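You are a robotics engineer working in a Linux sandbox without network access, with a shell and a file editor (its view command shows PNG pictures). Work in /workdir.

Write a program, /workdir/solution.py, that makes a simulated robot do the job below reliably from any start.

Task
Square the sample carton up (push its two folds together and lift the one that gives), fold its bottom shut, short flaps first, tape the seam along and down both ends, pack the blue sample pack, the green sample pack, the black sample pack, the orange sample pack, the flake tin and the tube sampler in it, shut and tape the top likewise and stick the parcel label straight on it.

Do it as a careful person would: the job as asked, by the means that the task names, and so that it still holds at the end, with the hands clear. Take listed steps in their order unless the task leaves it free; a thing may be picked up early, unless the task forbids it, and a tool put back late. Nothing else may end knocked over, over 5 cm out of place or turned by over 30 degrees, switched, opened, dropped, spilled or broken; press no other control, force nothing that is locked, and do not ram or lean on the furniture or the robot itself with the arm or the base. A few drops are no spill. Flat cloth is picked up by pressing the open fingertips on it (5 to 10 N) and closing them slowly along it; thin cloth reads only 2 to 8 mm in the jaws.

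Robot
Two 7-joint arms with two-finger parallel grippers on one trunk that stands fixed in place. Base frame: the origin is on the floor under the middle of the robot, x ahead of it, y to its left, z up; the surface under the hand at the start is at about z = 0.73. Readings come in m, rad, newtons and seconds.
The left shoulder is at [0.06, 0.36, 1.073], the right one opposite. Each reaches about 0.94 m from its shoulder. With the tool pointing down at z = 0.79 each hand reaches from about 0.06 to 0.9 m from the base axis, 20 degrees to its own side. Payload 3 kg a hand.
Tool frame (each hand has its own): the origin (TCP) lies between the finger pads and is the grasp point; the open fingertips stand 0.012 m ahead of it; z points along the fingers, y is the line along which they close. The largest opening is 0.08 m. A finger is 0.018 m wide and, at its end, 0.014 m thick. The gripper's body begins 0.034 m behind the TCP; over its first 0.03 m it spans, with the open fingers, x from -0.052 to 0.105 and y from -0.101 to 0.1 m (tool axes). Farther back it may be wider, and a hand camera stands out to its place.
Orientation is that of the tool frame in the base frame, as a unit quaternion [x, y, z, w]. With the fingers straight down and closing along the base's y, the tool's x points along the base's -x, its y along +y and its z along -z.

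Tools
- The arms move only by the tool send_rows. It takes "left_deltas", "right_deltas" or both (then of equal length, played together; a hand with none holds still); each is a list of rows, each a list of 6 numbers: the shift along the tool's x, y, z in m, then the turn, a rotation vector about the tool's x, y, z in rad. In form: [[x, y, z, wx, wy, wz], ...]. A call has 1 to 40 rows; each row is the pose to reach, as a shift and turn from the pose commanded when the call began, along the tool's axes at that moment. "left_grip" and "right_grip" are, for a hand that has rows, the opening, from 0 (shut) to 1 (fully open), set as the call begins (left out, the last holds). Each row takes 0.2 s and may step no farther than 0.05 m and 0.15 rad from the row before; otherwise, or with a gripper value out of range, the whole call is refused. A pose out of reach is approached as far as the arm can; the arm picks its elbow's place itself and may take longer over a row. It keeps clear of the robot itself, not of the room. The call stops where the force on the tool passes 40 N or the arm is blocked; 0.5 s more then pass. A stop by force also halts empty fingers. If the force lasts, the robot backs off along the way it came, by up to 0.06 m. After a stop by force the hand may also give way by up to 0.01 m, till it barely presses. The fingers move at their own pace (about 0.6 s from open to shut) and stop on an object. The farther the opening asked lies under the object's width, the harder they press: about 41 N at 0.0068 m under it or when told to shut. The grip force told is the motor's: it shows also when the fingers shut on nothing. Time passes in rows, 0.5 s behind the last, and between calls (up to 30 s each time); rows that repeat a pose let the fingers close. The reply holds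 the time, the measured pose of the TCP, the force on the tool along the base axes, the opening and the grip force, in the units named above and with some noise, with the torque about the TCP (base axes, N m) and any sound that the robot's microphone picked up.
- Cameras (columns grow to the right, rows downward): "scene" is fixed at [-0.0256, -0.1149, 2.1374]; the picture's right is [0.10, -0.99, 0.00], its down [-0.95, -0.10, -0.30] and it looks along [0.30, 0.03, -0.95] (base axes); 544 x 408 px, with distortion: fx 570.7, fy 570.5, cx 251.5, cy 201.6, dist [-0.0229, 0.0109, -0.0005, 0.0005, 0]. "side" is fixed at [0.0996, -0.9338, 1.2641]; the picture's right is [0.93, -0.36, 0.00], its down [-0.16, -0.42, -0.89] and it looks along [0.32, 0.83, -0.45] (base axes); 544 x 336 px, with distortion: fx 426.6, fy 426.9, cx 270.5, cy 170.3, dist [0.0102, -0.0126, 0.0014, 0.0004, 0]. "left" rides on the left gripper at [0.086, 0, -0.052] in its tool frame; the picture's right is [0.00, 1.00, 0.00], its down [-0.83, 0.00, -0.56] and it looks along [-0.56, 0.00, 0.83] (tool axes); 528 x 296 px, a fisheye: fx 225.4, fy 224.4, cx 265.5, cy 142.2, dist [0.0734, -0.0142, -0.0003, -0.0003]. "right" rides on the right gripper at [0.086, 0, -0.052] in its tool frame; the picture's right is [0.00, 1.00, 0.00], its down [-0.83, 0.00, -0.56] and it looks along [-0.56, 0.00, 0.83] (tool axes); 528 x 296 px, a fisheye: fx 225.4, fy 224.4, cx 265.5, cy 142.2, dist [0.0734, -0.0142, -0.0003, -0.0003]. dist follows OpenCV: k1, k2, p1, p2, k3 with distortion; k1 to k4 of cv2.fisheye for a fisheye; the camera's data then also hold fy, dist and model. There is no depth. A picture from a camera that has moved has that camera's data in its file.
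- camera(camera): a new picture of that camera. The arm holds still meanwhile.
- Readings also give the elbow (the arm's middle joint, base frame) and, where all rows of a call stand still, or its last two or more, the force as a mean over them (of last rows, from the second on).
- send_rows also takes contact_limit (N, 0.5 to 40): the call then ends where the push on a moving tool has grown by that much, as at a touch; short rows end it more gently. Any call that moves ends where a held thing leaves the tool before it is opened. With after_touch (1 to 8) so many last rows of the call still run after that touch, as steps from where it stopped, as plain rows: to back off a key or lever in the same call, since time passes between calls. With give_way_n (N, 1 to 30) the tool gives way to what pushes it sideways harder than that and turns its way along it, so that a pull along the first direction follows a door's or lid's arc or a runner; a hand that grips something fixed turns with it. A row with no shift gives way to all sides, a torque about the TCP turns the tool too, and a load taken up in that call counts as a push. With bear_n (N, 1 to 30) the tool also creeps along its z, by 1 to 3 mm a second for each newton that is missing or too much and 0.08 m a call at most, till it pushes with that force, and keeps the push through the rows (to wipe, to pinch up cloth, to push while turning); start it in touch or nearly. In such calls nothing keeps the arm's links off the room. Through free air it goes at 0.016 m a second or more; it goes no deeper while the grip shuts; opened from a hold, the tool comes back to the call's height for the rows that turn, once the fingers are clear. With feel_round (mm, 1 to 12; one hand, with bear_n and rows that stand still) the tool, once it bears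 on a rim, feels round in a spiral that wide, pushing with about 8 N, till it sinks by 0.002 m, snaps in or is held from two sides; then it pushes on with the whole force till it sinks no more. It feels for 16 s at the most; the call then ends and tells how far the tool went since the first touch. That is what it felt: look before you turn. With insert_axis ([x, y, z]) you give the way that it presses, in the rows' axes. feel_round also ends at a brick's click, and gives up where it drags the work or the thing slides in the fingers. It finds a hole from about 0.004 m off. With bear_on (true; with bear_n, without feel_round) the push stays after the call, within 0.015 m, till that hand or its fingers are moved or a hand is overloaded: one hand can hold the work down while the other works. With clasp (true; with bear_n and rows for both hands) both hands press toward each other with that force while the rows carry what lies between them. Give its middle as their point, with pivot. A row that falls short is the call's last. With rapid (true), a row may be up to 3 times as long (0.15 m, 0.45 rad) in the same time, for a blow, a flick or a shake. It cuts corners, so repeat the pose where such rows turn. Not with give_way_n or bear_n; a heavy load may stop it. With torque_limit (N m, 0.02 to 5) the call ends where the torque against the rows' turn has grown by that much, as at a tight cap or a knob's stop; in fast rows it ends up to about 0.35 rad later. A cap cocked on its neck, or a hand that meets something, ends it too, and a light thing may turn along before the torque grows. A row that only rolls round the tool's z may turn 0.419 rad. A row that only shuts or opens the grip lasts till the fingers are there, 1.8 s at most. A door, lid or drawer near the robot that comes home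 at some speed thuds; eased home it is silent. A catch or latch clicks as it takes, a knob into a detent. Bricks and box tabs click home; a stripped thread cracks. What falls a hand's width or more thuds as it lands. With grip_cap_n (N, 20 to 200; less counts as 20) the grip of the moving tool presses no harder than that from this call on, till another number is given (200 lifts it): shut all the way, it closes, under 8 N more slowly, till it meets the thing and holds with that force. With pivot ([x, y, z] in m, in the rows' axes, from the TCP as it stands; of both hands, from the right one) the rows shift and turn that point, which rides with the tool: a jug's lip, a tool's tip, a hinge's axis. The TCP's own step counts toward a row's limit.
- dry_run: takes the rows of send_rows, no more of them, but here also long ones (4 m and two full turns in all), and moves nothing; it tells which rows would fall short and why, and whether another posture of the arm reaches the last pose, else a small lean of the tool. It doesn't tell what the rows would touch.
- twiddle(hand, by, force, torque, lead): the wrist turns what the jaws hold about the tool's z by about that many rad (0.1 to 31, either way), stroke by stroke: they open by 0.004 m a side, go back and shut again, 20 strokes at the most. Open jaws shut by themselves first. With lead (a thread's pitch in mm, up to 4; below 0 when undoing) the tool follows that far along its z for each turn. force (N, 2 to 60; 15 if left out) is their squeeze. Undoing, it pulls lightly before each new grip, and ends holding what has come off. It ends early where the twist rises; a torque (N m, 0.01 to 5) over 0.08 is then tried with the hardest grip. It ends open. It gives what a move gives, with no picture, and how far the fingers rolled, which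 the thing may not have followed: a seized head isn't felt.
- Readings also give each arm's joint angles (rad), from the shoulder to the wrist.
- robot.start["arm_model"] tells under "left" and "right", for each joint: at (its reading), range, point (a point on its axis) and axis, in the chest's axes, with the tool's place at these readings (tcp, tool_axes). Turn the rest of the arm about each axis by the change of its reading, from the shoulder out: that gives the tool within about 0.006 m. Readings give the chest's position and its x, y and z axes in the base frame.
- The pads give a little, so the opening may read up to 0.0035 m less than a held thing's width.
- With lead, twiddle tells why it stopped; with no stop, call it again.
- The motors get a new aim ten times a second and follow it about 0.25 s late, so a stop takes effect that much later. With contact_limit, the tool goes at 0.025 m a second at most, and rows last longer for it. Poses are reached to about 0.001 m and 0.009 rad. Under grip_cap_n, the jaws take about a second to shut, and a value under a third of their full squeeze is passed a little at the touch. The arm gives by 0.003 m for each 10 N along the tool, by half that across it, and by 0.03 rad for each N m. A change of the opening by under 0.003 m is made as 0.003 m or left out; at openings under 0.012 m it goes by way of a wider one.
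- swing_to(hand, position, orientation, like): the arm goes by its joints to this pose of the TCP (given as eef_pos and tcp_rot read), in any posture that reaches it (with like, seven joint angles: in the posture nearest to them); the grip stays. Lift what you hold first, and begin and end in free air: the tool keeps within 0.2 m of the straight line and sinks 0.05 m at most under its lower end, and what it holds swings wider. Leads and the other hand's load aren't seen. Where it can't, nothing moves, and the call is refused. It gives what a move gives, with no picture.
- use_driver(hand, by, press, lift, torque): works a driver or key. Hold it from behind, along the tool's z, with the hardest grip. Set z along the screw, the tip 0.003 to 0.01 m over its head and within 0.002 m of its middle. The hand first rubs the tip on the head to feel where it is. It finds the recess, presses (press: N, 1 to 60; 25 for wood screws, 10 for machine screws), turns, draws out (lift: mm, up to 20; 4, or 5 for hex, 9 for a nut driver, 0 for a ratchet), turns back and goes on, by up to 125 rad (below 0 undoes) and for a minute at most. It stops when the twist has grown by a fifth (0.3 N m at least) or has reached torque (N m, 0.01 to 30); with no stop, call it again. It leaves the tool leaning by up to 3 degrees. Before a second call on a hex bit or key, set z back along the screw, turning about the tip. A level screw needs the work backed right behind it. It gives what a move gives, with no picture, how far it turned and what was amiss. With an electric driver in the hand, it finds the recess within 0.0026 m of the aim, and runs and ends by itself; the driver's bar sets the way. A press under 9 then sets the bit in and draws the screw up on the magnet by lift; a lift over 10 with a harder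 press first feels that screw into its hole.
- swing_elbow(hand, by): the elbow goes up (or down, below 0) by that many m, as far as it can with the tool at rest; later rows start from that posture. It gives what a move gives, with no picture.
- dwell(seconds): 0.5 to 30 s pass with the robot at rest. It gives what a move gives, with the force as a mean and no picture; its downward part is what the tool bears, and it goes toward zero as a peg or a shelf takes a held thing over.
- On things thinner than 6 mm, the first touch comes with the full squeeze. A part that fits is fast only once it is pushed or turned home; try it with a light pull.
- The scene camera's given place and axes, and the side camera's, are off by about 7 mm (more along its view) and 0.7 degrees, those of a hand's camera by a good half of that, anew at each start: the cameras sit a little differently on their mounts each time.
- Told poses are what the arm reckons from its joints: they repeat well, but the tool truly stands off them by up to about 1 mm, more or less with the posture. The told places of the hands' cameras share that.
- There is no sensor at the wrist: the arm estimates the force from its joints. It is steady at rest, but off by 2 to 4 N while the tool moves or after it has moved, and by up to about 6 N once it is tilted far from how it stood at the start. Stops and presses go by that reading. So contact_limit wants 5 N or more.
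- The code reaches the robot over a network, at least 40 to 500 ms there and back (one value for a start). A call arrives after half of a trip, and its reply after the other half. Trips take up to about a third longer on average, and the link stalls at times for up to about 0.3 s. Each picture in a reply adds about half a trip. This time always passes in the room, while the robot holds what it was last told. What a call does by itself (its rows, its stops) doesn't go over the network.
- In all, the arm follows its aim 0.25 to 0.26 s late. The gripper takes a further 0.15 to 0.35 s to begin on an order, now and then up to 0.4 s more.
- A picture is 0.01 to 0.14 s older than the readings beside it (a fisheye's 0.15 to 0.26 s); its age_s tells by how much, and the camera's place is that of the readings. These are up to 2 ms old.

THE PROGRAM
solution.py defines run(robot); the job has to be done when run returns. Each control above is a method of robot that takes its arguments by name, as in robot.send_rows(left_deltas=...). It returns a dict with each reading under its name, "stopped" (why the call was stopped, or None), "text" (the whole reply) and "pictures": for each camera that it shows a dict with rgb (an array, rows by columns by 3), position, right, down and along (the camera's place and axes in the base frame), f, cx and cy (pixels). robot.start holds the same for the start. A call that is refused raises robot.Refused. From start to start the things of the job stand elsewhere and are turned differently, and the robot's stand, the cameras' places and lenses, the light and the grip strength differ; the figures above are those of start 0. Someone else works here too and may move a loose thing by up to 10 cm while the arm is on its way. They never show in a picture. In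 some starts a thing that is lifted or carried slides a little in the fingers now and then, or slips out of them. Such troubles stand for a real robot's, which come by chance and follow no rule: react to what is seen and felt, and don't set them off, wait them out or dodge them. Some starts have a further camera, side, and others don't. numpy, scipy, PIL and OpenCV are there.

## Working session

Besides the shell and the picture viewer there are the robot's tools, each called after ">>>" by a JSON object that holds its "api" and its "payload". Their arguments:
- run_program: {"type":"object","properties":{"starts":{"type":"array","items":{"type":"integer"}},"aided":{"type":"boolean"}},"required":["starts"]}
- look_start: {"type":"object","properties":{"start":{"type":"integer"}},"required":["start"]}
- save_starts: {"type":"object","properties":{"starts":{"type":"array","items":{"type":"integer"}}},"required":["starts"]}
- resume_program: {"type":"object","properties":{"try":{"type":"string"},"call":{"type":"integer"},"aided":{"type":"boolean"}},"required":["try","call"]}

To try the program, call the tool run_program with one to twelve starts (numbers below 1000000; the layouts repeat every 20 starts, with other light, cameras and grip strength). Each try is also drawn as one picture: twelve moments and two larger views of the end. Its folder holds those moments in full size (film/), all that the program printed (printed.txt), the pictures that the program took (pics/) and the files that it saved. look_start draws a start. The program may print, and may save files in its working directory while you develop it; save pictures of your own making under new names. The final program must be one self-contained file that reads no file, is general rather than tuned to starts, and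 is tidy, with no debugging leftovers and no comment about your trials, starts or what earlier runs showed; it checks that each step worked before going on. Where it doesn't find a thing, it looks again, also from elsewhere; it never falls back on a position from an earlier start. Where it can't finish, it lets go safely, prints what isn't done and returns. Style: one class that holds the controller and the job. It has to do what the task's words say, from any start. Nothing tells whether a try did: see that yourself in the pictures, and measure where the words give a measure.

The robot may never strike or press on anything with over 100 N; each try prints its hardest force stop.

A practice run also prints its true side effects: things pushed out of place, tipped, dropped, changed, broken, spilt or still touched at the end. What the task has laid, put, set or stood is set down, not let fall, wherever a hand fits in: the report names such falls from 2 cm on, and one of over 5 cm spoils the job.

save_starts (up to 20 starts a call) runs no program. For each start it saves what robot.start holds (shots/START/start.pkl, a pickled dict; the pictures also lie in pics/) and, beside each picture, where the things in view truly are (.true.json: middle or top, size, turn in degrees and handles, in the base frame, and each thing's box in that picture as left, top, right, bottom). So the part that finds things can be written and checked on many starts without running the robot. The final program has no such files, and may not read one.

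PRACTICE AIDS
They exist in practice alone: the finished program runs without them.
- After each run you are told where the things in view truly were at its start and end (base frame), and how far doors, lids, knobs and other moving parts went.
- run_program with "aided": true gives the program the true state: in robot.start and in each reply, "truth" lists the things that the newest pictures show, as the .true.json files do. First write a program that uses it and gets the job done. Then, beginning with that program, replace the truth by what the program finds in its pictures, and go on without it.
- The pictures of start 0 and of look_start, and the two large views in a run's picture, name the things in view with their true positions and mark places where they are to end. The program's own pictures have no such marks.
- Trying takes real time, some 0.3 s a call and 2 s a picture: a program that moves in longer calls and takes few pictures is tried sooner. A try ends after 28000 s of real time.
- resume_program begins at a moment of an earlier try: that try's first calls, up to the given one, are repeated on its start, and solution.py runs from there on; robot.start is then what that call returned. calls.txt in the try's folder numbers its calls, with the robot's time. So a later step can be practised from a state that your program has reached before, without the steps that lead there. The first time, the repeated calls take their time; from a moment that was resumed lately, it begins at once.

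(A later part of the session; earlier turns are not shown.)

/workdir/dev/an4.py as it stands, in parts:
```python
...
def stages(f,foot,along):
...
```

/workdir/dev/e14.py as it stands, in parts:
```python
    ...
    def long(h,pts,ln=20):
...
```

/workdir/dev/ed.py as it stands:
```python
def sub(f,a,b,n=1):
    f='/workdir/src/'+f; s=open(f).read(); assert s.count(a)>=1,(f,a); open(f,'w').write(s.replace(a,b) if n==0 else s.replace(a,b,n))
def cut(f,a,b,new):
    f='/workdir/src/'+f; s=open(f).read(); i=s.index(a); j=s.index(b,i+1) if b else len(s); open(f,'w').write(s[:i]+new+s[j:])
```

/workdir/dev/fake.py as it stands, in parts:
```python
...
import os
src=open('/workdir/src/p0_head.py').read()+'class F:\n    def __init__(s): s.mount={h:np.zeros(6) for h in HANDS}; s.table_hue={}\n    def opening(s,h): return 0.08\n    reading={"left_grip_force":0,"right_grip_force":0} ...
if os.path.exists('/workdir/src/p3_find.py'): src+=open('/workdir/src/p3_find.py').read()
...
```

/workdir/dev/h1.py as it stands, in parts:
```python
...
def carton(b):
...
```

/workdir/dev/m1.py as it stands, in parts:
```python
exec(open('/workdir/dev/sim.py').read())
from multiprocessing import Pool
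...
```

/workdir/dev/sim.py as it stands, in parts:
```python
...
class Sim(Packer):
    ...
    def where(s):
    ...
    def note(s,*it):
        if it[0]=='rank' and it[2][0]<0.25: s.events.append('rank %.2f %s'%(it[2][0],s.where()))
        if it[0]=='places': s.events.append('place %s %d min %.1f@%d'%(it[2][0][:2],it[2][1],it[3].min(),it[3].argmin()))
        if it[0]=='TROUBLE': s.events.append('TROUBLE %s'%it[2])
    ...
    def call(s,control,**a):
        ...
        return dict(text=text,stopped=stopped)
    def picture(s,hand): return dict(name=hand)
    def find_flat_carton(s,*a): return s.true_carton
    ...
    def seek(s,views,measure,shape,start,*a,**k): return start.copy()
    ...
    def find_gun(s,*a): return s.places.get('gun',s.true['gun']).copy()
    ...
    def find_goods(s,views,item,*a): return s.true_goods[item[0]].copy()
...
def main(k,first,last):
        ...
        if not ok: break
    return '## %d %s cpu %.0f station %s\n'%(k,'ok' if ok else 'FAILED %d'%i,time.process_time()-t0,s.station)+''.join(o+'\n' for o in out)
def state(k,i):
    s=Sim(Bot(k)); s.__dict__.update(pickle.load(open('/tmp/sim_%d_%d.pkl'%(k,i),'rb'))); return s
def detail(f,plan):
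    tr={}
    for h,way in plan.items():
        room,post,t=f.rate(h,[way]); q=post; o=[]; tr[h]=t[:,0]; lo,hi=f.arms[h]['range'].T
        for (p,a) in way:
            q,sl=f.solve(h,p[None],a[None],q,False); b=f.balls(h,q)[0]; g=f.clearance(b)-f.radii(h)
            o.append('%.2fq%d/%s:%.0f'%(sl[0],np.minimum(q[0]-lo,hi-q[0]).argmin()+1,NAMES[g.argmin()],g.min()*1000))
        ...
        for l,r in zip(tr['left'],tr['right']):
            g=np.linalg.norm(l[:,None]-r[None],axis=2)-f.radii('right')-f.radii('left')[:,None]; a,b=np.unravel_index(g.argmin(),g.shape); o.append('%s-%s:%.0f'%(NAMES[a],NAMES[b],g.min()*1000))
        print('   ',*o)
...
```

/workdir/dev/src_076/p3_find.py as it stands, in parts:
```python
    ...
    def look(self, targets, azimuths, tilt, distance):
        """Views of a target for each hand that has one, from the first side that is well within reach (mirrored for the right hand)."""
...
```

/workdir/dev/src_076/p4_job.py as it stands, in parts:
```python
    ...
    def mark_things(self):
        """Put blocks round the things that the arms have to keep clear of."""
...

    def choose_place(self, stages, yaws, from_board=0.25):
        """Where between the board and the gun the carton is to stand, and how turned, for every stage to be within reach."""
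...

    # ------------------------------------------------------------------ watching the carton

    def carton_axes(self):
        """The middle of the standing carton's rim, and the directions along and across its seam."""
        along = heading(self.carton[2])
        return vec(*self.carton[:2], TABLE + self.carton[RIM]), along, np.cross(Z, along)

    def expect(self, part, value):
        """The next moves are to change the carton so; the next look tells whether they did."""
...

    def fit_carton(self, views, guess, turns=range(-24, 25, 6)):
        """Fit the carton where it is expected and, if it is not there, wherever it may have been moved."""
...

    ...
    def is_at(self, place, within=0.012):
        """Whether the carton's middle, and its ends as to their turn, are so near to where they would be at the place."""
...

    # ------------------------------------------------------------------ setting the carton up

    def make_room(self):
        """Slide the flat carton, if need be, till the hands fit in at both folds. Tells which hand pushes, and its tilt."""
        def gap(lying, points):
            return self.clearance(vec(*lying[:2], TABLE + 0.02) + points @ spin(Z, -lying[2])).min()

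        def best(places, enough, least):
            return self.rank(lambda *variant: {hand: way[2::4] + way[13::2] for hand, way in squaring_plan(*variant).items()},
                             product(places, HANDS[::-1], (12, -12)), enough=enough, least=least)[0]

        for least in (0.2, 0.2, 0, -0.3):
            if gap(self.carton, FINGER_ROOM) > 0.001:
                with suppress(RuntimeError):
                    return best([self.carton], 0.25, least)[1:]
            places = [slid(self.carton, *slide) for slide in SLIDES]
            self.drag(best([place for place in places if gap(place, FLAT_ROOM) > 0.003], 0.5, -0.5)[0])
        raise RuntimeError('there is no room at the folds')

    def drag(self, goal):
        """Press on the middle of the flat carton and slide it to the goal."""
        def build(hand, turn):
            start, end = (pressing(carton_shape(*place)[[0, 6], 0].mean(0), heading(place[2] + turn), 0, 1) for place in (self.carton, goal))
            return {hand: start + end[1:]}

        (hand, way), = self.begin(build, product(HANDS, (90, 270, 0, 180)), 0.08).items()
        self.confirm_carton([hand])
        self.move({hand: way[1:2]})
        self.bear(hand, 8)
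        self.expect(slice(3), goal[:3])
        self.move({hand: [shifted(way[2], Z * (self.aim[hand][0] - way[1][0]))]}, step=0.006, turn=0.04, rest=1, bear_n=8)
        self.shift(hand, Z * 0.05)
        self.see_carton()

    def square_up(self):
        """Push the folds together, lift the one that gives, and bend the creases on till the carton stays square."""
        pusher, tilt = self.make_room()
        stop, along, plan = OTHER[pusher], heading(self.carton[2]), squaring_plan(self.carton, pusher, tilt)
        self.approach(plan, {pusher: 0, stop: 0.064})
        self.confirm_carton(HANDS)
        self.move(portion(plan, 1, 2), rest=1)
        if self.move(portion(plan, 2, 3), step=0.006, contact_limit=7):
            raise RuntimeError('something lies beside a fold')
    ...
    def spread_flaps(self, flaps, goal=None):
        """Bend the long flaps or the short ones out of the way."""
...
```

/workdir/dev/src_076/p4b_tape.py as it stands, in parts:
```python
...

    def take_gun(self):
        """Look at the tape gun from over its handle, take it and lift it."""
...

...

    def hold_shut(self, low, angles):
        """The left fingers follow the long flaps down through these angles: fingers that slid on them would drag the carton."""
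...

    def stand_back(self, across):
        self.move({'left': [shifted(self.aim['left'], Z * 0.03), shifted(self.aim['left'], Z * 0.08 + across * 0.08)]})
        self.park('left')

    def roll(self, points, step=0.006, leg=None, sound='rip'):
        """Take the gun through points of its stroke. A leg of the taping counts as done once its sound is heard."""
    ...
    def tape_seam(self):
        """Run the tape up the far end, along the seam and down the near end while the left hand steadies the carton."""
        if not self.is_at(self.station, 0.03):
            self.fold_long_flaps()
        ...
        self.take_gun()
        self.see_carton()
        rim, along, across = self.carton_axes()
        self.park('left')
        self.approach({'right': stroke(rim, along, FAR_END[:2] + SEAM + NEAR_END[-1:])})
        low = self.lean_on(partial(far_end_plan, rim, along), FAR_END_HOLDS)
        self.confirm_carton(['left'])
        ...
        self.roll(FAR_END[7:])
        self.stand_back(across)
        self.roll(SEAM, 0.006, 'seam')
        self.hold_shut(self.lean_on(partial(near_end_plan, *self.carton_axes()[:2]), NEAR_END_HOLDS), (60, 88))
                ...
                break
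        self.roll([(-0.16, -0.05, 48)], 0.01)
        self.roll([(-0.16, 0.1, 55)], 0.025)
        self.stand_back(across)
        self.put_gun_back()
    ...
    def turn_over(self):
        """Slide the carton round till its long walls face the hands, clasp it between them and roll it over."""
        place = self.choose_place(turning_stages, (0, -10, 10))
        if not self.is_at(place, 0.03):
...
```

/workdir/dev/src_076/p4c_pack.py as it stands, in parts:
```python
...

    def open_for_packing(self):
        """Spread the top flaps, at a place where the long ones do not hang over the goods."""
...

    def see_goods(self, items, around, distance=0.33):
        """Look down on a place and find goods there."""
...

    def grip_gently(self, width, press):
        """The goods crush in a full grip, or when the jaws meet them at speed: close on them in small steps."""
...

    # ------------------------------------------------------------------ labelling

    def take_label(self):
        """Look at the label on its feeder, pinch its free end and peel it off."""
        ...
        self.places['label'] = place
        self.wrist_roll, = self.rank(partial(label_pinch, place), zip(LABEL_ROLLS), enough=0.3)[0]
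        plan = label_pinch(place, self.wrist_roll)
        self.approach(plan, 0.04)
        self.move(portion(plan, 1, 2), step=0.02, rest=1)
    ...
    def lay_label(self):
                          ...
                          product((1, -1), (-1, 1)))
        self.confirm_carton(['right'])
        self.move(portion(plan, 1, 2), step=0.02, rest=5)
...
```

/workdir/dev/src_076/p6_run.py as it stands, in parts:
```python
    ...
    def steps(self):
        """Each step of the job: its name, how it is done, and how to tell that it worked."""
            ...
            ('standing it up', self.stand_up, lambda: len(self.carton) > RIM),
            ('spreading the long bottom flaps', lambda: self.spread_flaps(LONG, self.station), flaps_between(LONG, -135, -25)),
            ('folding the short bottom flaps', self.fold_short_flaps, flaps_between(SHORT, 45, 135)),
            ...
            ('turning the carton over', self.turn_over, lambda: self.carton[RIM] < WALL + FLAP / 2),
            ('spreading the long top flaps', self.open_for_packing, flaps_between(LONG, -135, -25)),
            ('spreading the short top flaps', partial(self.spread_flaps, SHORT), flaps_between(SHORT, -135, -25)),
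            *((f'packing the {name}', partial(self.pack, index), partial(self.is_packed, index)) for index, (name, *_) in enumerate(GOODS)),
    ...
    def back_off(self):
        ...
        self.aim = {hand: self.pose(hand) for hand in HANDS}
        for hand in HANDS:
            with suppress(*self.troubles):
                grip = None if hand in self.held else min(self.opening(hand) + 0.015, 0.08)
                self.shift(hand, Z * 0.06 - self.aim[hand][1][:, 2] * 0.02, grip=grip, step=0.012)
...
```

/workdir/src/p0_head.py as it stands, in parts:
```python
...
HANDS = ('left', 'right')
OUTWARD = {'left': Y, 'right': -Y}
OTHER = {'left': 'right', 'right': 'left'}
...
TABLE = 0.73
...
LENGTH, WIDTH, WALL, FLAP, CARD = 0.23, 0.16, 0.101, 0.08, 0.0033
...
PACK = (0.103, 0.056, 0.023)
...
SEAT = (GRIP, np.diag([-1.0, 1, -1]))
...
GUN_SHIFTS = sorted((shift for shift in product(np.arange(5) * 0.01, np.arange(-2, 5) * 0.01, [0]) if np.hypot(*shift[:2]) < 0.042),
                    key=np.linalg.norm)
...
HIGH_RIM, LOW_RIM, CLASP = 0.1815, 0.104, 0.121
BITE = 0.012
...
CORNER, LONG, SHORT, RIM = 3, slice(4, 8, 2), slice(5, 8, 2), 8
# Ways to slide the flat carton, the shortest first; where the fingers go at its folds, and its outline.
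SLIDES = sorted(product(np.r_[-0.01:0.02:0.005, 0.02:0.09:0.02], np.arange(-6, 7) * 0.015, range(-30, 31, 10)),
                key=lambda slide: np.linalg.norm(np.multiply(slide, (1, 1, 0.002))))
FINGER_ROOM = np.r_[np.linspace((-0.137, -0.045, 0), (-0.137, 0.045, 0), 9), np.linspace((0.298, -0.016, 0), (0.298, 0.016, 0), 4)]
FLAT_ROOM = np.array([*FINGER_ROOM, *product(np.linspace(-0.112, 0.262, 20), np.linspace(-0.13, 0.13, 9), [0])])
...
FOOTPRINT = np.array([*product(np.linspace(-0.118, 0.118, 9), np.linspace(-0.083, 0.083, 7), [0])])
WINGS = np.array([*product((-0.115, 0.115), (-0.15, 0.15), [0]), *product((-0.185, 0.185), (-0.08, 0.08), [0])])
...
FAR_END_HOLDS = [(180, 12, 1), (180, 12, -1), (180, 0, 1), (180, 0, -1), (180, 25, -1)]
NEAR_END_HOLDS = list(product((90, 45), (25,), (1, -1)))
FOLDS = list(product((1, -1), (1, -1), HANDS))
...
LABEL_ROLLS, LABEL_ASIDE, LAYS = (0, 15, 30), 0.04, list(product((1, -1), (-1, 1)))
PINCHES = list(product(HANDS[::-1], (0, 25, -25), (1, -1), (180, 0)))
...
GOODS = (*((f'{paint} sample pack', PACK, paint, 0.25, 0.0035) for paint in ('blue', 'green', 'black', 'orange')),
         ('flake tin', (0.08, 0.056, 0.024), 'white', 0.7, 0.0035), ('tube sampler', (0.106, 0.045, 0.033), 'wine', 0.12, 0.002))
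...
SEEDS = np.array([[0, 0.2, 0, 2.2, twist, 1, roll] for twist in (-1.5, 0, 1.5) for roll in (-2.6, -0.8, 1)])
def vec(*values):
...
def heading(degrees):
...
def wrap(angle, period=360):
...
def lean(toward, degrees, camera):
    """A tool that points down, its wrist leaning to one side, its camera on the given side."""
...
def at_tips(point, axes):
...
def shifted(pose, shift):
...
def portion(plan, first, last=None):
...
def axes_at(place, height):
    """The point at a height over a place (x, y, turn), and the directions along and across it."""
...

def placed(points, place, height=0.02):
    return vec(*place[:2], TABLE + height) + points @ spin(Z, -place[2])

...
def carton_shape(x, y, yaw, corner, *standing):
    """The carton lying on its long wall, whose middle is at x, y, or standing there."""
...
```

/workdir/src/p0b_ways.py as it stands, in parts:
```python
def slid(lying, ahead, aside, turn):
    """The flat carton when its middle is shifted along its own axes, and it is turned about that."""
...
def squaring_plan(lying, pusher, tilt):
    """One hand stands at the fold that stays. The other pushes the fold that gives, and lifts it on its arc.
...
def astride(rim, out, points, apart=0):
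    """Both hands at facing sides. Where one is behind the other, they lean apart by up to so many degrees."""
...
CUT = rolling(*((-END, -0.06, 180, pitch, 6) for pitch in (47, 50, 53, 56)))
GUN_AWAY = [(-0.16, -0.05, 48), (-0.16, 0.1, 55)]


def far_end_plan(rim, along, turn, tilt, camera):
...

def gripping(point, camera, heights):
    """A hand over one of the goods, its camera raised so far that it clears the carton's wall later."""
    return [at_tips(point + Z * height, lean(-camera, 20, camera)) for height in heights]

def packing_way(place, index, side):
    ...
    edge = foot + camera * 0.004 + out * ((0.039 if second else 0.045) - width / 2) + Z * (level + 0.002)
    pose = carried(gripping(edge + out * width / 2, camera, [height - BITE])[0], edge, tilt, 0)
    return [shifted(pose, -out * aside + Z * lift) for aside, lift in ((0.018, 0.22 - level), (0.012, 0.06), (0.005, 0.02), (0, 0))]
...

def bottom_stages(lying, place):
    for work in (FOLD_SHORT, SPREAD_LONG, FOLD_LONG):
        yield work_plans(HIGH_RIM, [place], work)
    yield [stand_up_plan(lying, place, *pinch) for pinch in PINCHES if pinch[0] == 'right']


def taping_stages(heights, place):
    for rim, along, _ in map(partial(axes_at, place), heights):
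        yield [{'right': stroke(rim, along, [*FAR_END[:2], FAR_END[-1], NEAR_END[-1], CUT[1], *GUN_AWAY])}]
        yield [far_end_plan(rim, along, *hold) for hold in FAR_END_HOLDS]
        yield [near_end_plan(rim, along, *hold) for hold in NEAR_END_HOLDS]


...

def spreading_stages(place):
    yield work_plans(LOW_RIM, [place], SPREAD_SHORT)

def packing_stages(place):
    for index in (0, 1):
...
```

```bash
cd /workdir; cat > /tmp/e2.py <<'E'
exec(open('/workdir/dev/ed.py').read())
sub('p0_head.py','np.r_[-0.01:0.02:0.005, 0.02:0.09:0.02]','np.r_[-0.05:0.02:0.005, 0.02:0.09:0.02]')
sub('p0b_ways.py','''def taping_stages(heights, place):
    for rim, along, _ in map(partial(axes_at, place), heights):
        yield [{'right': stroke(rim, along, [*FAR_END[:2], FAR_END[-1], NEAR_END[-1], CUT[1], *GUN_AWAY])}]
        yield [far_end_plan(rim, along, *hold) for hold in FAR_END_HOLDS]
        yield [near_end_plan(rim, along, *hold) for hold in NEAR_END_HOLDS]
''','''def taping_stages(height, place):
    rim, along, _ = axes_at(place, height)
    yield [{'right': stroke(rim, along, WHOLE_STROKE)}]
    yield [far_end_plan(rim, along, *hold) for hold in FAR_END_HOLDS]
    yield [near_end_plan(rim, along, *hold) for hold in NEAR_END_HOLDS]
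''')
sub('p0b_ways.py','''(-0.16, 0.1, 55)]
''','''(-0.16, 0.1, 55)]
WHOLE_STROKE = [*FAR_END[:2], FAR_END[-1], NEAR_END[-1], CUT[1], *GUN_AWAY]
''')
sub('p0b_ways.py','''def bottom_stages(lying, place):
    for work in (FOLD_SHORT, SPREAD_LONG, FOLD_LONG):
        yield work_plans(HIGH_RIM, [place], work)
''','''def work_stages(rim, works, place):
    for work in works:
        yield work_plans(rim, [place], work)


def bottom_stages(lying, place):
    yield from work_stages(HIGH_RIM, (FOLD_SHORT, SPREAD_LONG, FOLD_LONG), place)
''')
cut('p0b_ways.py','def spreading_stages','def packing_stages','')
cut('p4_job.py','    def choose_place(','    # ------------------------------------------------------------------ watching','''    def rate_places(self, places, stages, laden, bar=-3):
        """The room that the stages leave at each place. Places that come under the bar are not followed up."""
        plans, room, kept = [stages(place) for place in places], np.ones(len(places)), np.arange(len(places))
        while kept.size and (options := [next(plans[index], None) for index in kept])[0]:
            rooms = self.rate_plans(sum(options, []), alone=True, laden=laden)[0].min(0)
            room[kept] = np.minimum(room[kept], rooms.reshape(len(kept), -1).max(1))
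            kept = kept[room[kept] > bar]
        return room

    def choose_place(self, stages, near, margin, laden=False, best=None, most=-1):
        """The nearest place with a margin at which the stages leave room enough, else the roomiest, if it beats the best so far."""
        board, gun = self.places['board'], self.places['gun']
        grid = np.array([*product(board[0] + np.arange(-0.075, 0.08, 0.025), np.arange(board[1] - 0.21, gun[1] + 0.14, -0.025), range(-10, 65, 10))])
        grid = grid[np.argsort(np.linalg.norm(wrap(grid - near, 180) * (1, 1, 0.002), axis=1))]
        places = [place for place in grid if margin(place) > 0 and self.clearance(placed(FOOTPRINT, place)).min() > 0.02]
        for first in range(0, len(places), 24):
            if most < 0.6:
                room = np.minimum(self.rate_places(places[first:first + 24], stages, laden, most), 0.6)
                if room.max() > most:
                    best, most = places[first + room.argmax()], room.max() + 0.02
        self.note('places', len(places), best, most)
        if best is None:
            raise RuntimeError('there is no room for the carton')
        return best

    def off_gun(self, place):
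        """How far the carton at a place stays from where the hand comes down on the gun."""
        return placed(FOOTPRINT, place)[:, 1].min() - self.places['gun'][1] - (0.09 if 'gun left' in self.places else 0.115)

    def off_goods(self, place):
        """How far its spread flaps stay from where the hand comes down on the goods."""
        return self.places['board'][1] - 0.165 - placed(WINGS, place)[:, 1].max()

''')
cut('p4_job.py','    def fit_carton(','    # ------------------------------------------------------------------ setting','''    def fit_carton(self, views, guess, turns=range(-24, 25, 6), loose=1):
        """Fit the carton where it is expected and, if it is loose and not there, wherever it may have been moved."""
        folds = (3, 10, 10, 10, 10, 1e-6) if len(guess) > RIM else (8 if guess[CORNER] > 5 else 0.01,)
        fit = partial(self.fit, views, self.brown, carton_shape, spread=np.r_[vec(0.01, 0.01, 4) * loose, folds], reaches=(10, 6, 4, 3, 2))
        fits = [fit(guess)]
        if fits[0][1] < 0.6 and loose == 1:
            fits.append(fit(self.seek(views, self.brown, carton_shape, guess, 0.13, turns)))
        self.note('carton', *[part for pair in fits for part in pair])
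        return max(fits, key=itemgetter(1))

    def see_carton(self):
        """Look at the carton with the empty hands, and from other sides if it is not made out."""
        hands = [hand for hand in HANDS if hand not in self.held]
        for attempt in range(3):
            middle = carton_shape(*self.carton)[:, 0].mean(0)
            self.views = self.look(dict.fromkeys(hands, middle), (120, 90, 150, 60)[attempt:], 0, 0.38 + 0.03 * attempt)
            values, share = self.fit_carton(self.views, self.carton, range(-90, 90, 6))
            rivals = [self.former] * (self.former is not self.carton)
            if share < 0.7 and len(self.carton) < RIM:
                rivals += [np.r_[self.carton[:3], corner] for corner in range(10, 100, 20)]
            for guess in rivals:
                other, rival = self.fit_carton(self.views, guess)
                values, share = (other, rival) if rival > share + 0.05 else (values, share)
            if share > 0.45:
                self.carton = self.former = values
                return
        raise RuntimeError('the carton was not found')

    def confirm_carton(self, hands):
        """Just before the hands come down: a look from where they are, in case the carton has been moved."""
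        self.views = [self.picture(hand) for hand in hands]
        values, share = self.fit_carton(self.views, self.carton, loose=0.03)
        if share < 0.7:
            other, rival = self.fit_carton(self.views, self.carton)
            if rival > max(0.5, share + 0.15):
                values, share = other, rival
            if np.linalg.norm(values[:2] - self.carton[:2]) > 0.012:
                self.expect(slice(3), values[:3])
                raise RuntimeError('the carton has been moved')
        return values if share > 0.6 else self.carton

''')
cut('p4_job.py','    def make_room(',None,'''    def make_room(self):
        """Slide the lying carton, if need be, till the hands fit in at both folds. Tells which hand pushes, and its tilt."""
        def gap(lying, points):
            return self.clearance(placed(points, lying)).min()

        def best(places, enough, least):
            return self.rank(lambda *variant: {hand: way[2:-3:4] + way[-3:] for hand, way in squaring_plan(*variant).items()},
                             product(places, HANDS[::-1], (12, -12)), enough, least)[0]

        for least in (0.2, 0.2, 0, -0.3):
            if gap(self.carton, FINGER_ROOM[:9 if self.carton[CORNER] > 20 else None]) > 0.001:
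                with suppress(RuntimeError):
                    return best([self.carton], 0.25, least)[1:]
            places = [slid(np.r_[self.carton[:3], 2], *slide) for slide in SLIDES]
            self.drag(best([place for place in places if gap(place, FLAT_ROOM) > 0.003], 0.5, -0.5)[0])
        raise RuntimeError('there is no room at the folds')

    def drag(self, goal):
        """Press the carton flat with both hands and slide it to the goal."""
        plan = self.begin(partial(drag_plan, self.carton, goal), zip(range(0, 360, 90)), 0.048)
        self.confirm_carton(HANDS)
        self.expect(slice(3), goal[:3])
        self.move(portion(plan, 1, 2), step=0.02)
        for hand in HANDS:
            self.bear(hand, 8)
        self.move({hand: [shifted(pose, self.aim[hand][0] - way[1][0]) for pose in way[2:-1]] for hand, way in plan.items()},
                  step=0.006, turn=0.04, rest=1)
        self.move(portion(plan, -1), step=0.015)
        self.see_carton()

    def square_up(self):
        """Push the folds together, lift the one that gives, and bend the creases on till the carton stays square."""
        pusher, tilt = self.make_room()
        stop, along, plan = OTHER[pusher], heading(self.carton[2]), squaring_plan(self.carton, pusher, tilt)
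        self.approach(plan, {pusher: 0, stop: 0.064})
        self.confirm_carton(HANDS)
        self.move(portion(plan, 1, 2), rest=1)
        if self.move(portion(plan, 2, 3), step=0.006, contact_limit=7):
            raise RuntimeError('something lies beside a fold')
        self.expect(CORNER, 40)
        self.move(portion(plan, 3, 4), step=0.004, rest=1)
        self.move(portion(plan, 4, -2), step=0.008)
        self.bear(pusher, 24)
        top = plan[stop][-2]
        self.move({stop: [shifted(self.aim[stop], Z * 0.02 - along * 0.008), shifted(top, Z * 0.03 - along * 0.19), shifted(top, Z * 0.03)]})
        self.move({stop: [shifted(top, Z * 0.003)]}, 0 if round(along[0]) else None, 0.006)
        self.bear(stop, 14)
        self.move({pusher: [shifted(self.aim[pusher], Z * 0.01 + along * 0.01), plan[pusher][-1]]})
        self.carton[:2] = (top[0] + along * 0.017)[:2]
        self.overbend(stop)

    def overbend(self, hand):
        """With the fingertips on the upper wall, bend the carton on as far as it goes, and let it spring back."""
        def way(angles, lifts):
            return {hand: [shifted(start, upright @ (heading(angle) - heading(99)) * WIDTH + Z * lift) for angle, lift in zip(angles, lifts)]}

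        start, upright = self.aim[hand], np.column_stack([heading(self.carton[2]), Z, 0 * Z])
        self.expect(CORNER, 90)
        self.move(way((106, 113, 121, 129, 138), (0.0015, 0.003, 0.003, 0.003, 0.003)), step=0.008)
        self.call('dwell', seconds=10)
        self.move(way((128, 120, 110, 100, 100), (0.004, 0.005, 0.007, 0.01, 0.06)), step=0.01)
        self.see_carton()

    def stand_up(self):
        """Stand the squared carton on its top flaps, where its bottom flaps are within reach."""
        goal = self.choose_place(partial(bottom_stages, self.carton), vec(*self.carton[:2], 20), self.off_gun)
        (hand, way), = self.begin(partial(stand_up_plan, self.carton, goal), PINCHES, 0.032).items()
        self.confirm_carton([hand])
        self.move({hand: way[1:2]})
        self.move({hand: way[2:3]}, step=0.015, rest=1)
        if self.squeeze(hand, 0) < 0.001:
            raise RuntimeError('the flap was not caught')
        self.carton = vec(*goal, 90, 0, 0, 0, 0, HIGH_RIM)
        self.carry({hand: way[2:-1]}, step=0.025, turn=0.1)
        self.move({hand: way[-1:]}, step=0.008, rest=1)
        self.squeeze(hand, 0.032)
        self.shift(hand, -self.aim[hand][1][:, 2] * 0.05)
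        self.see_carton()

    # ------------------------------------------------------------------ folding

    def work(self, works, seconds=0.5, angle=None, goal=None, slow=0.008):
        """Both hands do one of the works astride the carton and stay so long. The flaps should then rest at the angle.

        With a goal, the hands slide the carton there before they leave.
        """
        flaps, apart, points, leave = works[0]
        places = [self.carton[:3].copy()] if goal is None else slide_places(self.carton, goal)
        plan = self.begin(partial(work_plan, self.carton[RIM], places), product(works, (0, 180)), 0 if apart else 0.048)
        self.confirm_carton(HANDS)
        self.expect(flaps, angle or self.carton[flaps])
        for first, last, step in ((1, 2, 0.02), (2, 6, 0.008), (6, 8, slow), (8, None, 0.008)):
            self.move(portion(portion(plan, 0, len(points)), first, last), step=step)
        self.call('dwell', seconds=seconds)
        self.carton[:3] = places[-1]
        self.move(portion(plan, len(points), -len(leave)), step=0.008, turn=0.05, rest=1)
        self.move(portion(plan, -len(leave)), step=0.025)
        self.see_carton()

    def slide_for(self, stages, holds, margin=lambda place: 1, laden=False):
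        """Slide the standing carton by one of the holds to where the stages are within reach, unless it is about as well off here."""
        def with_slide(place):
            yield from stages(place)
            yield work_plans(self.carton[RIM], slide_places(here, place), *holds)

        for _ in range(2):
            here = vec(*self.carton[:2], wrap(self.carton[2] - 30, 180) + 30)
            room = self.rate_places([here], stages, laden)[0] + 0.15 if margin(here) > -0.015 else -1
            goal = self.choose_place(with_slide, here, margin, laden, here, room)
            if goal is here:
                return
            self.work(holds, goal=goal)

    def bend_flaps(self, work, seconds, angle, slow=0.008):
        """Do a work on the flaps while the long ones are spread."""
        self.slide_for(partial(work_stages, self.carton[RIM], [work]), OPEN_HOLDS)
        self.work([work], seconds, angle, slow=slow)

    def spread_long_flaps(self):
        self.work([SPREAD_LONG], 1, -58)

    def spread_short_flaps(self):
        self.bend_flaps(SPREAD_SHORT, 1, -58)

    def fold_short_flaps(self):
        """Bend the short flaps of the empty carton in so far that they stay down."""
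        self.bend_flaps(FOLD_SHORT, 10, 80)

    def fold_long_flaps(self):
        """Where the long flaps meet the edges of the short ones, these slip down only if they are given time."""
        self.bend_flaps(FOLD_LONG, 10, 45, 0.00035)

    def fold_top(self):
        """Fold the short flaps in, and hold them down on the goods while the long ones go over them."""
        if self.carton[SHORT].max() > 0:
            self.spread_long_flaps()
        self.slide_for(top_stages, OPEN_HOLDS)
        rim, along, across = self.carton_axes()
        end, side, holder = self.rank(partial(folding_plan, rim, along, across), FOLDS)[0]
        self.approach(folding_plan(rim, along, across, end, side, holder), 0.048)
        self.confirm_carton(HANDS)
        plan = short_flap_plan(rim, along, end, holder)
        self.move(portion(plan, 1, 2), step=0.02)
        self.move(portion(plan, 2), step=0.008)
        self.carton[SHORT] = 55
        self.call('dwell', seconds=8)
        self.expect(LONG, 45)
        for hand, way, grip, step, force in long_flap_stages(rim, along, across, end, side, holder):
            self.move({hand: way}, grip, step)
            if force:
                self.bear(hand, force)
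        self.call('dwell', seconds=10)
        self.move(astride(rim, across * side * OUTWARD[holder][1], FOLD_LONG[3]), step=0.02)
        self.see_carton()

''')
sub('p4_job.py','''        along = heading(self.carton[2])
        return vec(*self.carton[:2], TABLE + self.carton[RIM]), along, np.cross(Z, along)
''','''        return axes_at(self.carton, self.carton[RIM])
''')
cut('p4b_tape.py','    def take_gun(','    def hold_shut(','''    def see_gun(self):
        """Look at the tape gun from over its handle, and from farther off if it is not there. Gives its place."""
        for _ in range(4):
            known = self.places['gun']
            self.approach({'right': self.raised('right', gun_grip(known), 0.13, 0.05)}, 0.048)
            place = self.find_gun([self.picture('right')], known, 0.13)
            if place is None:
                place = self.find_gun(self.look({'right': gun_grip(known)[0]}, (180, 150, 210), 0, 0.45), known, 0.35)
            if place is not None:
                self.places['gun'] = place
                self.mark_things()
                if np.linalg.norm(gun_grip(place)[0] - gun_grip(known)[0]) < 0.015:
                    return place
        raise RuntimeError('the tape gun was not found')

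    def close_on_gun(self, grip):
        self.move({'right': self.raised('right', grip, 0.04, 0)}, step=0.015, rest=2)
        if abs(self.squeeze('right', 0) - 0.022) > 0.004:
            raise RuntimeError('the tape gun was not caught')

    def free_gun(self, place):
        """Where the hand does not fit over the gun's handle, draw the gun a little way by the top of the handle."""
        shift, = self.rank(lambda shift: {'right': [gun_grip(place + shift)]}, zip(GUN_SHIFTS), 0.4)[0]
        if any(shift):
            way = self.begin(lambda pitch: {'right': self.raised('right', gun_nip(place, pitch), 0.1, 0) + [gun_nip(place + shift, pitch)]},
                             zip((0, 20)), enough=0.3)['right']
            self.close_on_gun(way[1])
            self.move({'right': way[2:]}, step=0.005, rest=1)
            self.squeeze('right', 0.048)
            self.move({'right': self.raised('right', way[2], 0.05)})
        self.places['gun'] = self.places['gun left'] = place + shift
        return self.see_gun()

    def take_gun(self):
        """Take the tape gun by its handle and lift it."""
        place = self.see_gun()
        if self.off_gun(self.carton) < -0.03:
            raise RuntimeError('the tape gun lies too near the carton')
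        if np.linalg.norm(place[:2] - self.places.get('gun left', 0 * X)[:2]) > 0.02:
            place = self.free_gun(place)
        self.close_on_gun(gun_grip(place))
        self.places.setdefault('gun home', place)
        self.held['right'], self.seat = 'gun', SEAT
        del self.things['gun']
        self.move({'right': self.raised('right', gun_grip(place), 0.05)}, step=0.01)
        self.move({'right': self.raised('right', gun_grip(place), 0.1, 0.2, 0.35)}, step=0.03)

    def put_gun_back(self):
        way = self.raised('right', gun_grip(self.places['gun home'], self.seat), 0.35, 0.2, 0.1, 0.03, 0.005, -0.002)
        self.approach({'right': way[:3]})
        self.move({'right': way[1:4]}, step=0.03, rest=2)
        self.move({'right': way[4:]}, step=0.0016, contact_limit=6)
        self.release('right', 0.048)
        self.move({'right': way[3:1:-1]})
        self.places['gun'] = self.places['gun left'] = self.places.pop('gun home')
        self.mark_things()

    def lean_on(self, plan, holds):
        """The left hand goes over the carton, to come down in one of the ways that leave room for the gun. Gives the low pose."""
        def build(*hold):
            pose = plan(*hold)['left'][0]
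            return {'left': [shifted(pose, Z * 0.1), pose]}

        return self.begin(build, self.rank(plan, holds), 0.078)['left'][1]

''')
cut('p4b_tape.py','    def stand_back(','    def roll(','''    def stand_back(self, away):
        self.move({'left': [shifted(self.aim['left'], Z * 0.03), shifted(self.aim['left'], Z * 0.08 + away * 0.08)]})
        self.park('left')

''')
cut('p4b_tape.py','        if not self.is_at(self.station, 0.03):','        low = self.lean_on','''        self.slide_for(partial(taping_stages, self.carton[RIM]), SHUT_HOLDS, self.off_gun, True)
        self.take_gun()
        self.see_carton()
        rim, along, across = self.carton_axes()
        self.approach({'right': stroke(rim, along, WHOLE_STROKE)})
''')
sub('p4b_tape.py','''        self.stand_back(across)
        self.roll(SEAM''','''        across *= np.sign(across[1])
        self.stand_back(across - along * 0.7)
        self.roll(SEAM''')
sub('p4b_tape.py','''        self.roll([(-0.16, -0.05, 48)], 0.01)
        self.roll([(-0.16, 0.1, 55)], 0.025)
''','''        self.roll(GUN_AWAY[:1], 0.01)
        self.roll(GUN_AWAY[1:], 0.025)
''')
cut('p4b_tape.py','        place = self.choose_place(turning_stages','        self.see_carton()\n        if not self.sees_tape','''        self.slide_for(turning_stages, TAPED_HOLDS)
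        foot, _, across = axes_at(self.carton, 0)
        plan, clasp = turn_over_plan(foot, across * np.sign(across[1])), dict(bear_n=10, clasp=True)
        self.approach(plan, 0.056)
        self.confirm_carton(HANDS)
        self.move(portion(plan, 1, 3), step=0.02)
        self.move(portion(plan, 3, 4), step=0.004, rest=10, **clasp)
        self.move(portion(plan, 4, 5), step=0.006, **clasp)
        self.carry(portion(plan, 3, -3), step=0.015, turn=0.08, **clasp)
        self.move(portion(plan, -3, -2), step=0.005, rest=1, **clasp)
        self.move(portion(plan, -2, -1), step=0.01)
        self.move(portion(plan, -1))
''')
sub('p4b_tape.py','''        self.move(portion(plan, 4, 5), step=0.006, **clasp)
        self.carry(portion(plan, 3, -3), step=0.015, turn=0.08, **clasp)
''','''        self.carry(portion(plan, 3, 5), step=0.006, **clasp)
        self.carry(portion(plan, 4, -3), step=0.015, turn=0.08, **clasp)
''')
cut('p4c_pack.py','    def open_for_packing(','    def see_goods(','')
cut('p4c_pack.py','    def grip_gently(','    # ------------------------------------------------------------------ labelling','''    def grip_gently(self, hand, width, press):
        """The goods crush in a full grip, or when the jaws meet them at speed: close on them in small steps."""
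        for spare in (0.0064, 0.0032, 0):
            self.squeeze(hand, width - press + spare)
        return self.reading[hand + '_grip_force'] > 1.5

    def take_goods(self, index):
        """Look at one of the goods from over it, take it and lift it."""
        def grip(hand, turn, *heights):
            x, y, yaw, level = self.goods[name]
            return {hand: self.raised(hand, gripping(vec(x, y, level + size[2] - BITE), heading(yaw + turn)), *heights)}

        name, size, *_, press = item = GOODS[index]
        if not self.goods:
            self.see_goods(GOODS[::-1], self.places['board'])
        for attempt in range(7):
            known = self.goods[name]
            if known is None:
                self.see_goods([item], self.places['board'] - Y * 0.07 * attempt, 0.33 + 0.02 * attempt)
                continue
            turns = sorted((0, 180), key=lambda turn: abs(wrap(known[2] + turn - 135)))
            hand, turn = self.rank(lambda *variant: grip(*variant, 0.13, 0, 0.22), product(HANDS, turns), 0.3)[0]
            self.approach(grip(hand, turn, 0.13, 0, 0.22), 0.08)
            place = self.goods[name] = self.find_goods([self.picture(hand)], item, known, 0.12)
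            if place is None:
                continue
            place[2] = known[2] + wrap(place[2] - known[2], 180)
            if np.linalg.norm(place[:2] - known[:2]) > 0.025 or abs(place[2] - known[2]) > 15:
                continue
            way = grip(hand, turn, 0.032, 0, 0.022, 0.1, 0.22)[hand]
            self.move({hand: way[:1]}, size[1] + 0.018, 0.03, rest=1)
            if not self.move({hand: way[1:2]}, step=0.005, contact_limit=8) and self.grip_gently(hand, size[1], press):
                self.held[hand], self.goods[name] = name, None
                self.move({hand: way[2:3]}, step=0.008)
                self.move({hand: way[3:]}, step=0.03)
                return
            self.squeeze(hand, size[1] + 0.018)
            self.move({hand: way[2:4]})
        raise RuntimeError(f'the {name} could not be taken')

    def over_stack(self, index):
        """Bring a hand over a stack and make sure of the carton's place. Gives that hand and its way down."""
        def build(hand, side):
            return {hand: packing_way(self.carton, index, side)}

        sides = sorted((1, -1), key=lambda side: -side * heading(self.carton[2])[0])
        hand, side = self.rank(build, product(self.held or HANDS, sides), 0.3)[0]
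        self.approach(build(hand, side))
        self.carton = self.former = self.confirm_carton([hand])
        return hand, build(hand, side)[hand]

    def pack(self, index):
        """Put one of the goods on its stack, at a place where the flaps do not hang over the other goods."""
        if not self.held:
            self.slide_for(packing_stages, OPEN_HOLDS, self.off_goods)
            self.take_goods(index)
        hand, way = self.over_stack(index)
        self.move({hand: way[1:2]}, step=0.03, rest=1)
        self.move({hand: way[2:]}, step=0.005, contact_limit=7)
        self.note('short', self.pose(hand)[0] - way[-1][0])
        self.release(hand, GOODS[index][1][1] + 0.013)
        self.move({hand: way[2::-1]}, step=0.025)

    def is_packed(self, index):
        """Look into the carton for one of the goods."""
        if self.held:
            return False
        self.over_stack(index)
        return self.find_goods(self.views, GOODS[index], self.carton, 0.075, TABLE + 2 * CARD + PACK[2] * (index // 2)) is not None

''')
sub('p0b_ways.py','''def gripping(point, camera, heights):''','''def gripping(point, camera):''')
sub('p0b_ways.py','return [at_tips(point + Z * height, lean(-camera, 20, camera)) for height in heights]','return at_tips(point, lean(-camera, 20, camera))')
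sub('p0b_ways.py','gripping(edge + out * width / 2, camera, [height - BITE])[0]','gripping(edge + out * width / 2 + Z * (height - BITE), camera)')
sub('p4c_pack.py','''    def take_label(self):''','''    def choose_roll(self):
        """How far the hand that pinches the label is rolled, for its wrist to stay within reach."""
        self.wrist_roll, = self.rank(partial(label_pinch, self.places['label']), zip(LABEL_ROLLS), 0.3)[0]
        return self.wrist_roll

    def take_label(self):''')
sub('p4c_pack.py','''        self.wrist_roll, = self.rank(partial(label_pinch, place), zip(LABEL_ROLLS), enough=0.3)[0]
        plan = label_pinch(place, self.wrist_roll)
''','''        plan = label_pinch(place, self.choose_roll())
''')
cut('p4c_pack.py',"        self.park('left')\n        if 'right' not in self.held","        self.confirm_carton(['right'])",'''        if not self.held:
            self.slide_for(partial(label_stages, self.choose_roll()), TAPED_HOLDS)
            self.take_label()
        self.see_carton()
        plan = self.begin(partial(label_arc, self.carton, self.wrist_roll), LAYS)
''')
sub('p6_run.py','lambda: self.spread_flaps(LONG, self.station)','self.spread_long_flaps')
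sub('p6_run.py','self.open_for_packing','self.spread_long_flaps')
sub('p6_run.py','partial(self.spread_flaps, SHORT)','self.spread_short_flaps')
cut('p6_run.py','''        for hand in HANDS:
            with suppress(*self.troubles):
                grip =''','''        for hand in HANDS:
            with suppress(*self.troubles):
                self.put_gun''','''        grips = {hand: min(self.opening(hand) + 0.015, 0.08) for hand in HANDS if hand not in self.held}
        with suppress(*self.troubles):
            self.move({hand: self.raised(hand, shifted(pose, -pose[1][:, 2] * 0.02), 0.06) for hand, pose in self.aim.items()}, grips, 0.012)
''')
E
python3 /tmp/e2.py; python3 - <<'E'
s=open('/workdir/dev/sim.py').read()
s=s.replace("""s.events.append('place %s %d min %.1f@%d'%(it[2][0][:2],it[2][1],it[3].min(),it[3].argmin()))""","""s.events.append('%s %s %.2f'%('place' if it[3]>0.35 else 'LOW place',it[2],it[3]))""")
s=s.replace(""" station %s\\n'%(k,'ok' if ok else 'FAILED %d'%i,time.process_time()-t0,s.station)""",""" slides %d\\n'%(k,'ok' if ok else 'FAILED %d'%i,time.process_time()-t0,s.slides)""")
s=s.replace("""    def picture(s,hand)""","""    slides=0
    def work(s,works,*a,**k):
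        if k.get('goal') is not None: s.slides+=1; s.events.append('place-slide')
        Packer.work(s,works,*a,**k)
    def picture(s,hand)""")
s=s.replace("room,post,t=f.rate(h,[way]);","room,post,t=f.rate(h,[way],SEEDS,laden); room=room.min(0);").replace("def detail(f,plan):","def detail(f,plan,laden=False):").replace("g=f.clearance(b)-f.radii(h)","g=f.clearance(b)-f.radii(h,laden)").replace("axis=2)-f.radii('right')","axis=2)-f.radii('right',laden)")
s=s.replace("if it[0]=='rank' and","if it[0]=='rank' and s.where().split('<')[0]!='best' and")
open('/workdir/dev/sim.py','w').write(s)
E
python3 -m pyflakes <(cat src/*.py) 2>/dev/null; time python3 dev/sim.py -p 9 10
```

```text
## 9 FAILED 2 cpu 2 slides 0
  2: LOW place None -1.00; TROUBLE there is no room for the carton
## 10 FAILED 2 cpu 4 slides 0
  2: LOW place None -1.00; TROUBLE there is no room for the carton
Trouble in standing it up: there is no room for the carton
Trouble in standing it up: there is no room for the carton
real	0m4.658s
user	0m6.115s
sys	0m0.217s
```

```bash
cd /workdir; sed -i 's/def placed(points, place, height=0.02):/def placed(points, place):/; s/    return vec(\*place\[:2\], TABLE + height) + points @ spin(Z, -place\[2\])/    """Points round a thing that lies at a place, just so high over the table that they meet what stands on it."""\n    return vec(*place[:2], TABLE + 0.024) + points @ spin(Z, -place[2])/' src/p0_head.py; time python3 dev/sim.py -p 9 10
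```

```text
## 9 FAILED 17 cpu 71 slides 3
  2: place [ 0.623  0.018 30.   ] 0.62
  4: place [ 0.623  0.018 30.   ] 0.82
  5: place [ 0.623  0.018 30.   ] 1.15
  6: LOW place [ 0.623  0.018 10.   ] -1.35; place-slide; LOW place [ 0.623  0.018 10.   ] 0.15; rank 0.03 lean_on<tape_seam
  7: place [ 0.573  0.018 40.   ] 0.41; place-slide; place [ 0.573  0.018 40.   ] 0.54; swing l; swing r
  9: place [ 0.573  0.018 40.   ] 1.15
  10: place [ 0.573 -0.057 40.   ] 0.62; place-slide; place [ 0.573 -0.057 40.   ] 1.15
  11: place [ 0.573 -0.057 40.   ] 1.15
  12: place [ 0.573 -0.057 40.   ] 1.15
  13: place [ 0.573 -0.057 40.   ] 1.15
  14: place [ 0.573 -0.057 40.   ] 1.15
  15: place [ 0.573 -0.057 40.   ] 1.15
  16: place [ 0.573 -0.057 40.   ] 0.96
  17: LOW place [ 0.573 -0.057 40.   ] -1.00; swing r; TROUBLE the arms found no way
## 10 ok cpu 59 slides 4
  2: place [ 0.537  0.036 20.   ] 0.62
  4: place [ 0.537  0.036 20.   ] 1.15
  5: place [ 0.537  0.036 20.   ] 1.15
  6: place [ 0.537  0.036 20.   ] 0.85
  7: place [ 0.537  0.011 30.   ] 0.62; place-slide; place [ 0.537  0.011 30.   ] 0.77; swing l; swing r
  9: place [ 0.537  0.011 40.   ] 0.62; place-slide; place [ 0.537  0.011 40.   ] 0.84
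  10: place [ 0.537 -0.014 40.   ] 0.62; place-slide; place [ 0.537 -0.014 40.   ] 1.15
  11: place [ 0.537 -0.014 40.   ] 1.15
  12: place [ 0.537 -0.014 40.   ] 1.15
  13: place [ 0.537 -0.014 40.   ] 1.15
  14: place [ 0.537 -0.014 40.   ] 1.15
  15: place [ 0.537 -0.014 40.   ] 1.15
  16: place [ 0.537 -0.014 40.   ] 0.86
  17: LOW place [ 0.512 -0.014 40.   ] -1.35; place-slide; place [ 0.512 -0.014 40.   ] 0.62
  18: place [ 0.512 -0.014 40.   ] 1.15
real	1m12.733s
user	2m10.059s
sys	0m1.009s
```

```bash
cd /workdir; cat > /tmp/e3.py <<'E'
exec(open('/workdir/dev/ed.py').read())
sub('p4_job.py','def rate_places(self, places, stages, laden, bar=-3):','def rate_places(self, stages, places, bar=-3, laden=False):')
sub('p4_job.py','''    def choose_place(self, stages, near, margin, laden=False, best=None, most=-1):
        """The nearest place with a margin at which the stages leave room enough, else the roomiest, if it beats the best so far."""''',
'''    def choose_place(self, rate, near, margin, best=None, most=-1):
        """The nearest place with a margin that is rated as having room enough, else the roomiest, if it beats the best so far."""''')
sub('p4_job.py','''        places = [place for place in grid if margin(place) > 0 and self.clearance(placed(FOOTPRINT, place)).min() > 0.02]''',
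'''        places = grid[[margin(place) > 0 and self.clearance(placed(FOOTPRINT, place)).min() > 0.02 for place in grid]]''')
sub('p4_job.py','self.rate_places(places[first:first + 24], stages, laden, most)','rate(places[first:first + 24], most)')
sub('p4_job.py','self.choose_place(partial(bottom_stages, self.carton),','self.choose_place(partial(self.rate_places, partial(bottom_stages, self.carton)),')
cut('p4_job.py','        def with_slide(place):','            if goal is here','''        def slide(place):
            yield work_plans(self.carton[RIM], slide_places(here, place), *holds)

        def rate(places, bar):
            room = self.rate_places(stages, places, bar, laden)
            room[room > bar] = np.minimum(room[room > bar], self.rate_places(slide, places[room > bar]) + 0.2)
            return room

        for _ in range(2):
            here = vec(*self.carton[:2], wrap(self.carton[2] - 30, 180) + 30)
            room = self.rate_places(stages, [here], laden=laden)[0] + 0.15 if margin(here) > -0.015 else -1
            goal = self.choose_place(rate, here, margin, here, room)
''')
E
python3 /tmp/e3.py; sed -i "s/s.events.append('%s %s %.2f'%('place' if it\[3\]>0.35 else 'LOW place',it\[2\],it\[3\]))/s.events.append('%s %s %.2f'%('place' if it[3]>0.35 else 'LOW place',it[2],it[3])) if it[3]<0.63 else 0/" dev/sim.py; time python3 dev/sim.py -p 0-7
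```

```text
## 0 FAILED 18 cpu 88 slides 5
  1: joint 2 l4 square_up
  2: LOW place [ 0.384 -0.066 10.   ] 0.22
  4: swing l; swing r; arms 3 h16-a4 glide<approach<begin
  6: place [ 0.409 -0.091 40.   ] 0.62; place-slide; joint 0 r4 close_on_gun<take_gun<tape_seam
  7: place [ 0.459 -0.091 20.   ] 0.55; place-slide
  9: place [ 0.384 -0.116  0.   ] 0.62; place-slide
  10: swing l
  16: place [ 0.384 -0.116 10.   ] 0.62; place-slide; arms -27 a1-a1 fold_top
  17: place [ 0.334 -0.091 60.   ] 0.62; place-slide; swing l; swing r; arms -6 h16-elbow glide<rise<park; joint 0 r4 close_on_gun<take_gun<tape_seam
  18: swing r; TROUBLE the arms found no way
## 1 FAILED 18 cpu 51 slides 5
  2: place [ 0.433 -0.025 20.   ] 0.62
  6: place [ 0.433 -0.025 40.   ] 0.61; place-slide
  7: place [ 0.383 -0.075 60.   ] 0.52; place-slide; swing l; swing r; joint 0 l5 carry<turn_over
  9: place [ 0.358 -0.075 30.   ] 0.62; place-slide; swing l; swing r; arms -11 h16-elbow swing<approach<begin
  10: place [ 0.358 -0.1   30.   ] 0.62; place-slide
  16: swing l; swing r; arms -20 h16-elbow swing<approach<fold_top
  17: place [ 0.383 -0.05  50.   ] 0.47; place-slide
  18: swing r; TROUBLE the arms found no way
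## 2 FAILED 1 cpu 4 slides 0
  1: swing r; swing l; TROUBLE the arms found no way
## 3 ok cpu 60 slides 4
  2: place [ 0.479  0.    20.   ] 0.62
  6: place [ 0.504  0.    30.   ] 0.62; place-slide
  7: place [ 0.504  0.    30.   ] 0.58; swing l; swing r
  10: place [ 0.504 -0.025 10.   ] 0.62; place-slide
  16: place [ 0.479 -0.05  10.   ] 0.62; place-slide
  17: place [ 0.479 -0.05  30.   ] 0.62; place-slide
  18: joint 0 r7 lay_label
## 4 ok cpu 71 slides 5
  1: arms -2 a1-h16 square_up
  2: place [ 0.46  -0.057 20.   ] 0.62
  6: place [ 0.485 -0.057 30.   ] 0.62; place-slide
  7: place [ 0.41  -0.082 60.   ] 0.60; place-slide; swing l; swing r
  9: place [ 0.36  -0.082 30.   ] 0.62; place-slide; swing l; swing r; arms 2 h16-a4 swing<approach<begin
  10: place [ 0.36  -0.107 30.   ] 0.62; place-slide
  16: swing l; swing r; arms -23 h16-elbow swing<approach<fold_top
  17: place [ 0.385 -0.057 50.   ] 0.62; place-slide
  18: swing r
## 5 FAILED 2 cpu 41 slides 0
  2: LOW place None -1.00; TROUBLE there is no room for the carton
## 6 ok cpu 52 slides 3
  2: place [ 0.482 -0.098 10.   ] 0.62
  6: place [ 0.482 -0.098 30.   ] 0.62; place-slide
  7: place [  0.432  -0.148 -10.   ] 0.48; place-slide; place [  0.432  -0.148 -10.   ] 0.61
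  16: swing l; swing r
  17: place [ 0.457 -0.148 30.   ] 0.62; place-slide
## 7 FAILED 18 cpu 104 slides 7
  2: place [ 0.467  0.038 20.   ] 0.62
  6: place [ 0.442  0.038 40.   ] 0.62; place-slide
  7: place [ 0.492  0.013 30.   ] 0.44; place-slide; place [ 0.492  0.013 30.   ] 0.57; swing l; swing r
  9: place [ 0.492  0.013 50.   ] 0.62; place-slide
  10: place [ 0.492 -0.012 50.   ] 0.62; place-slide; swing l; swing r; joint 2 l4 glide<approach<take_goods
  16: place [ 0.442 -0.012 20.   ] 0.62; place-slide; swing l; swing r; place [ 0.417 -0.062 10.   ] 0.62; arms -1 h16-a5 fold_top; joint 0 l6 work<work<slide_for
  17: place [0.442 0.088 0.   ] 0.53; place-slide; arms -8 a1-a1 work<work<slide_for; joint 0 l4 lift_elbows<glide<rise
  18: swing r; TROUBLE the arms found no way
Trouble in laying the label on: the arms found no way
Trouble in laying the label on: the arms found no way
Trouble in laying the label on: the arms found no way
Trouble in squaring the carton up: the arms found no way
Trouble in standing it up: there is no room for the carton
real	4m26.526s
user	7m49.968s
sys	0m2.447s
```

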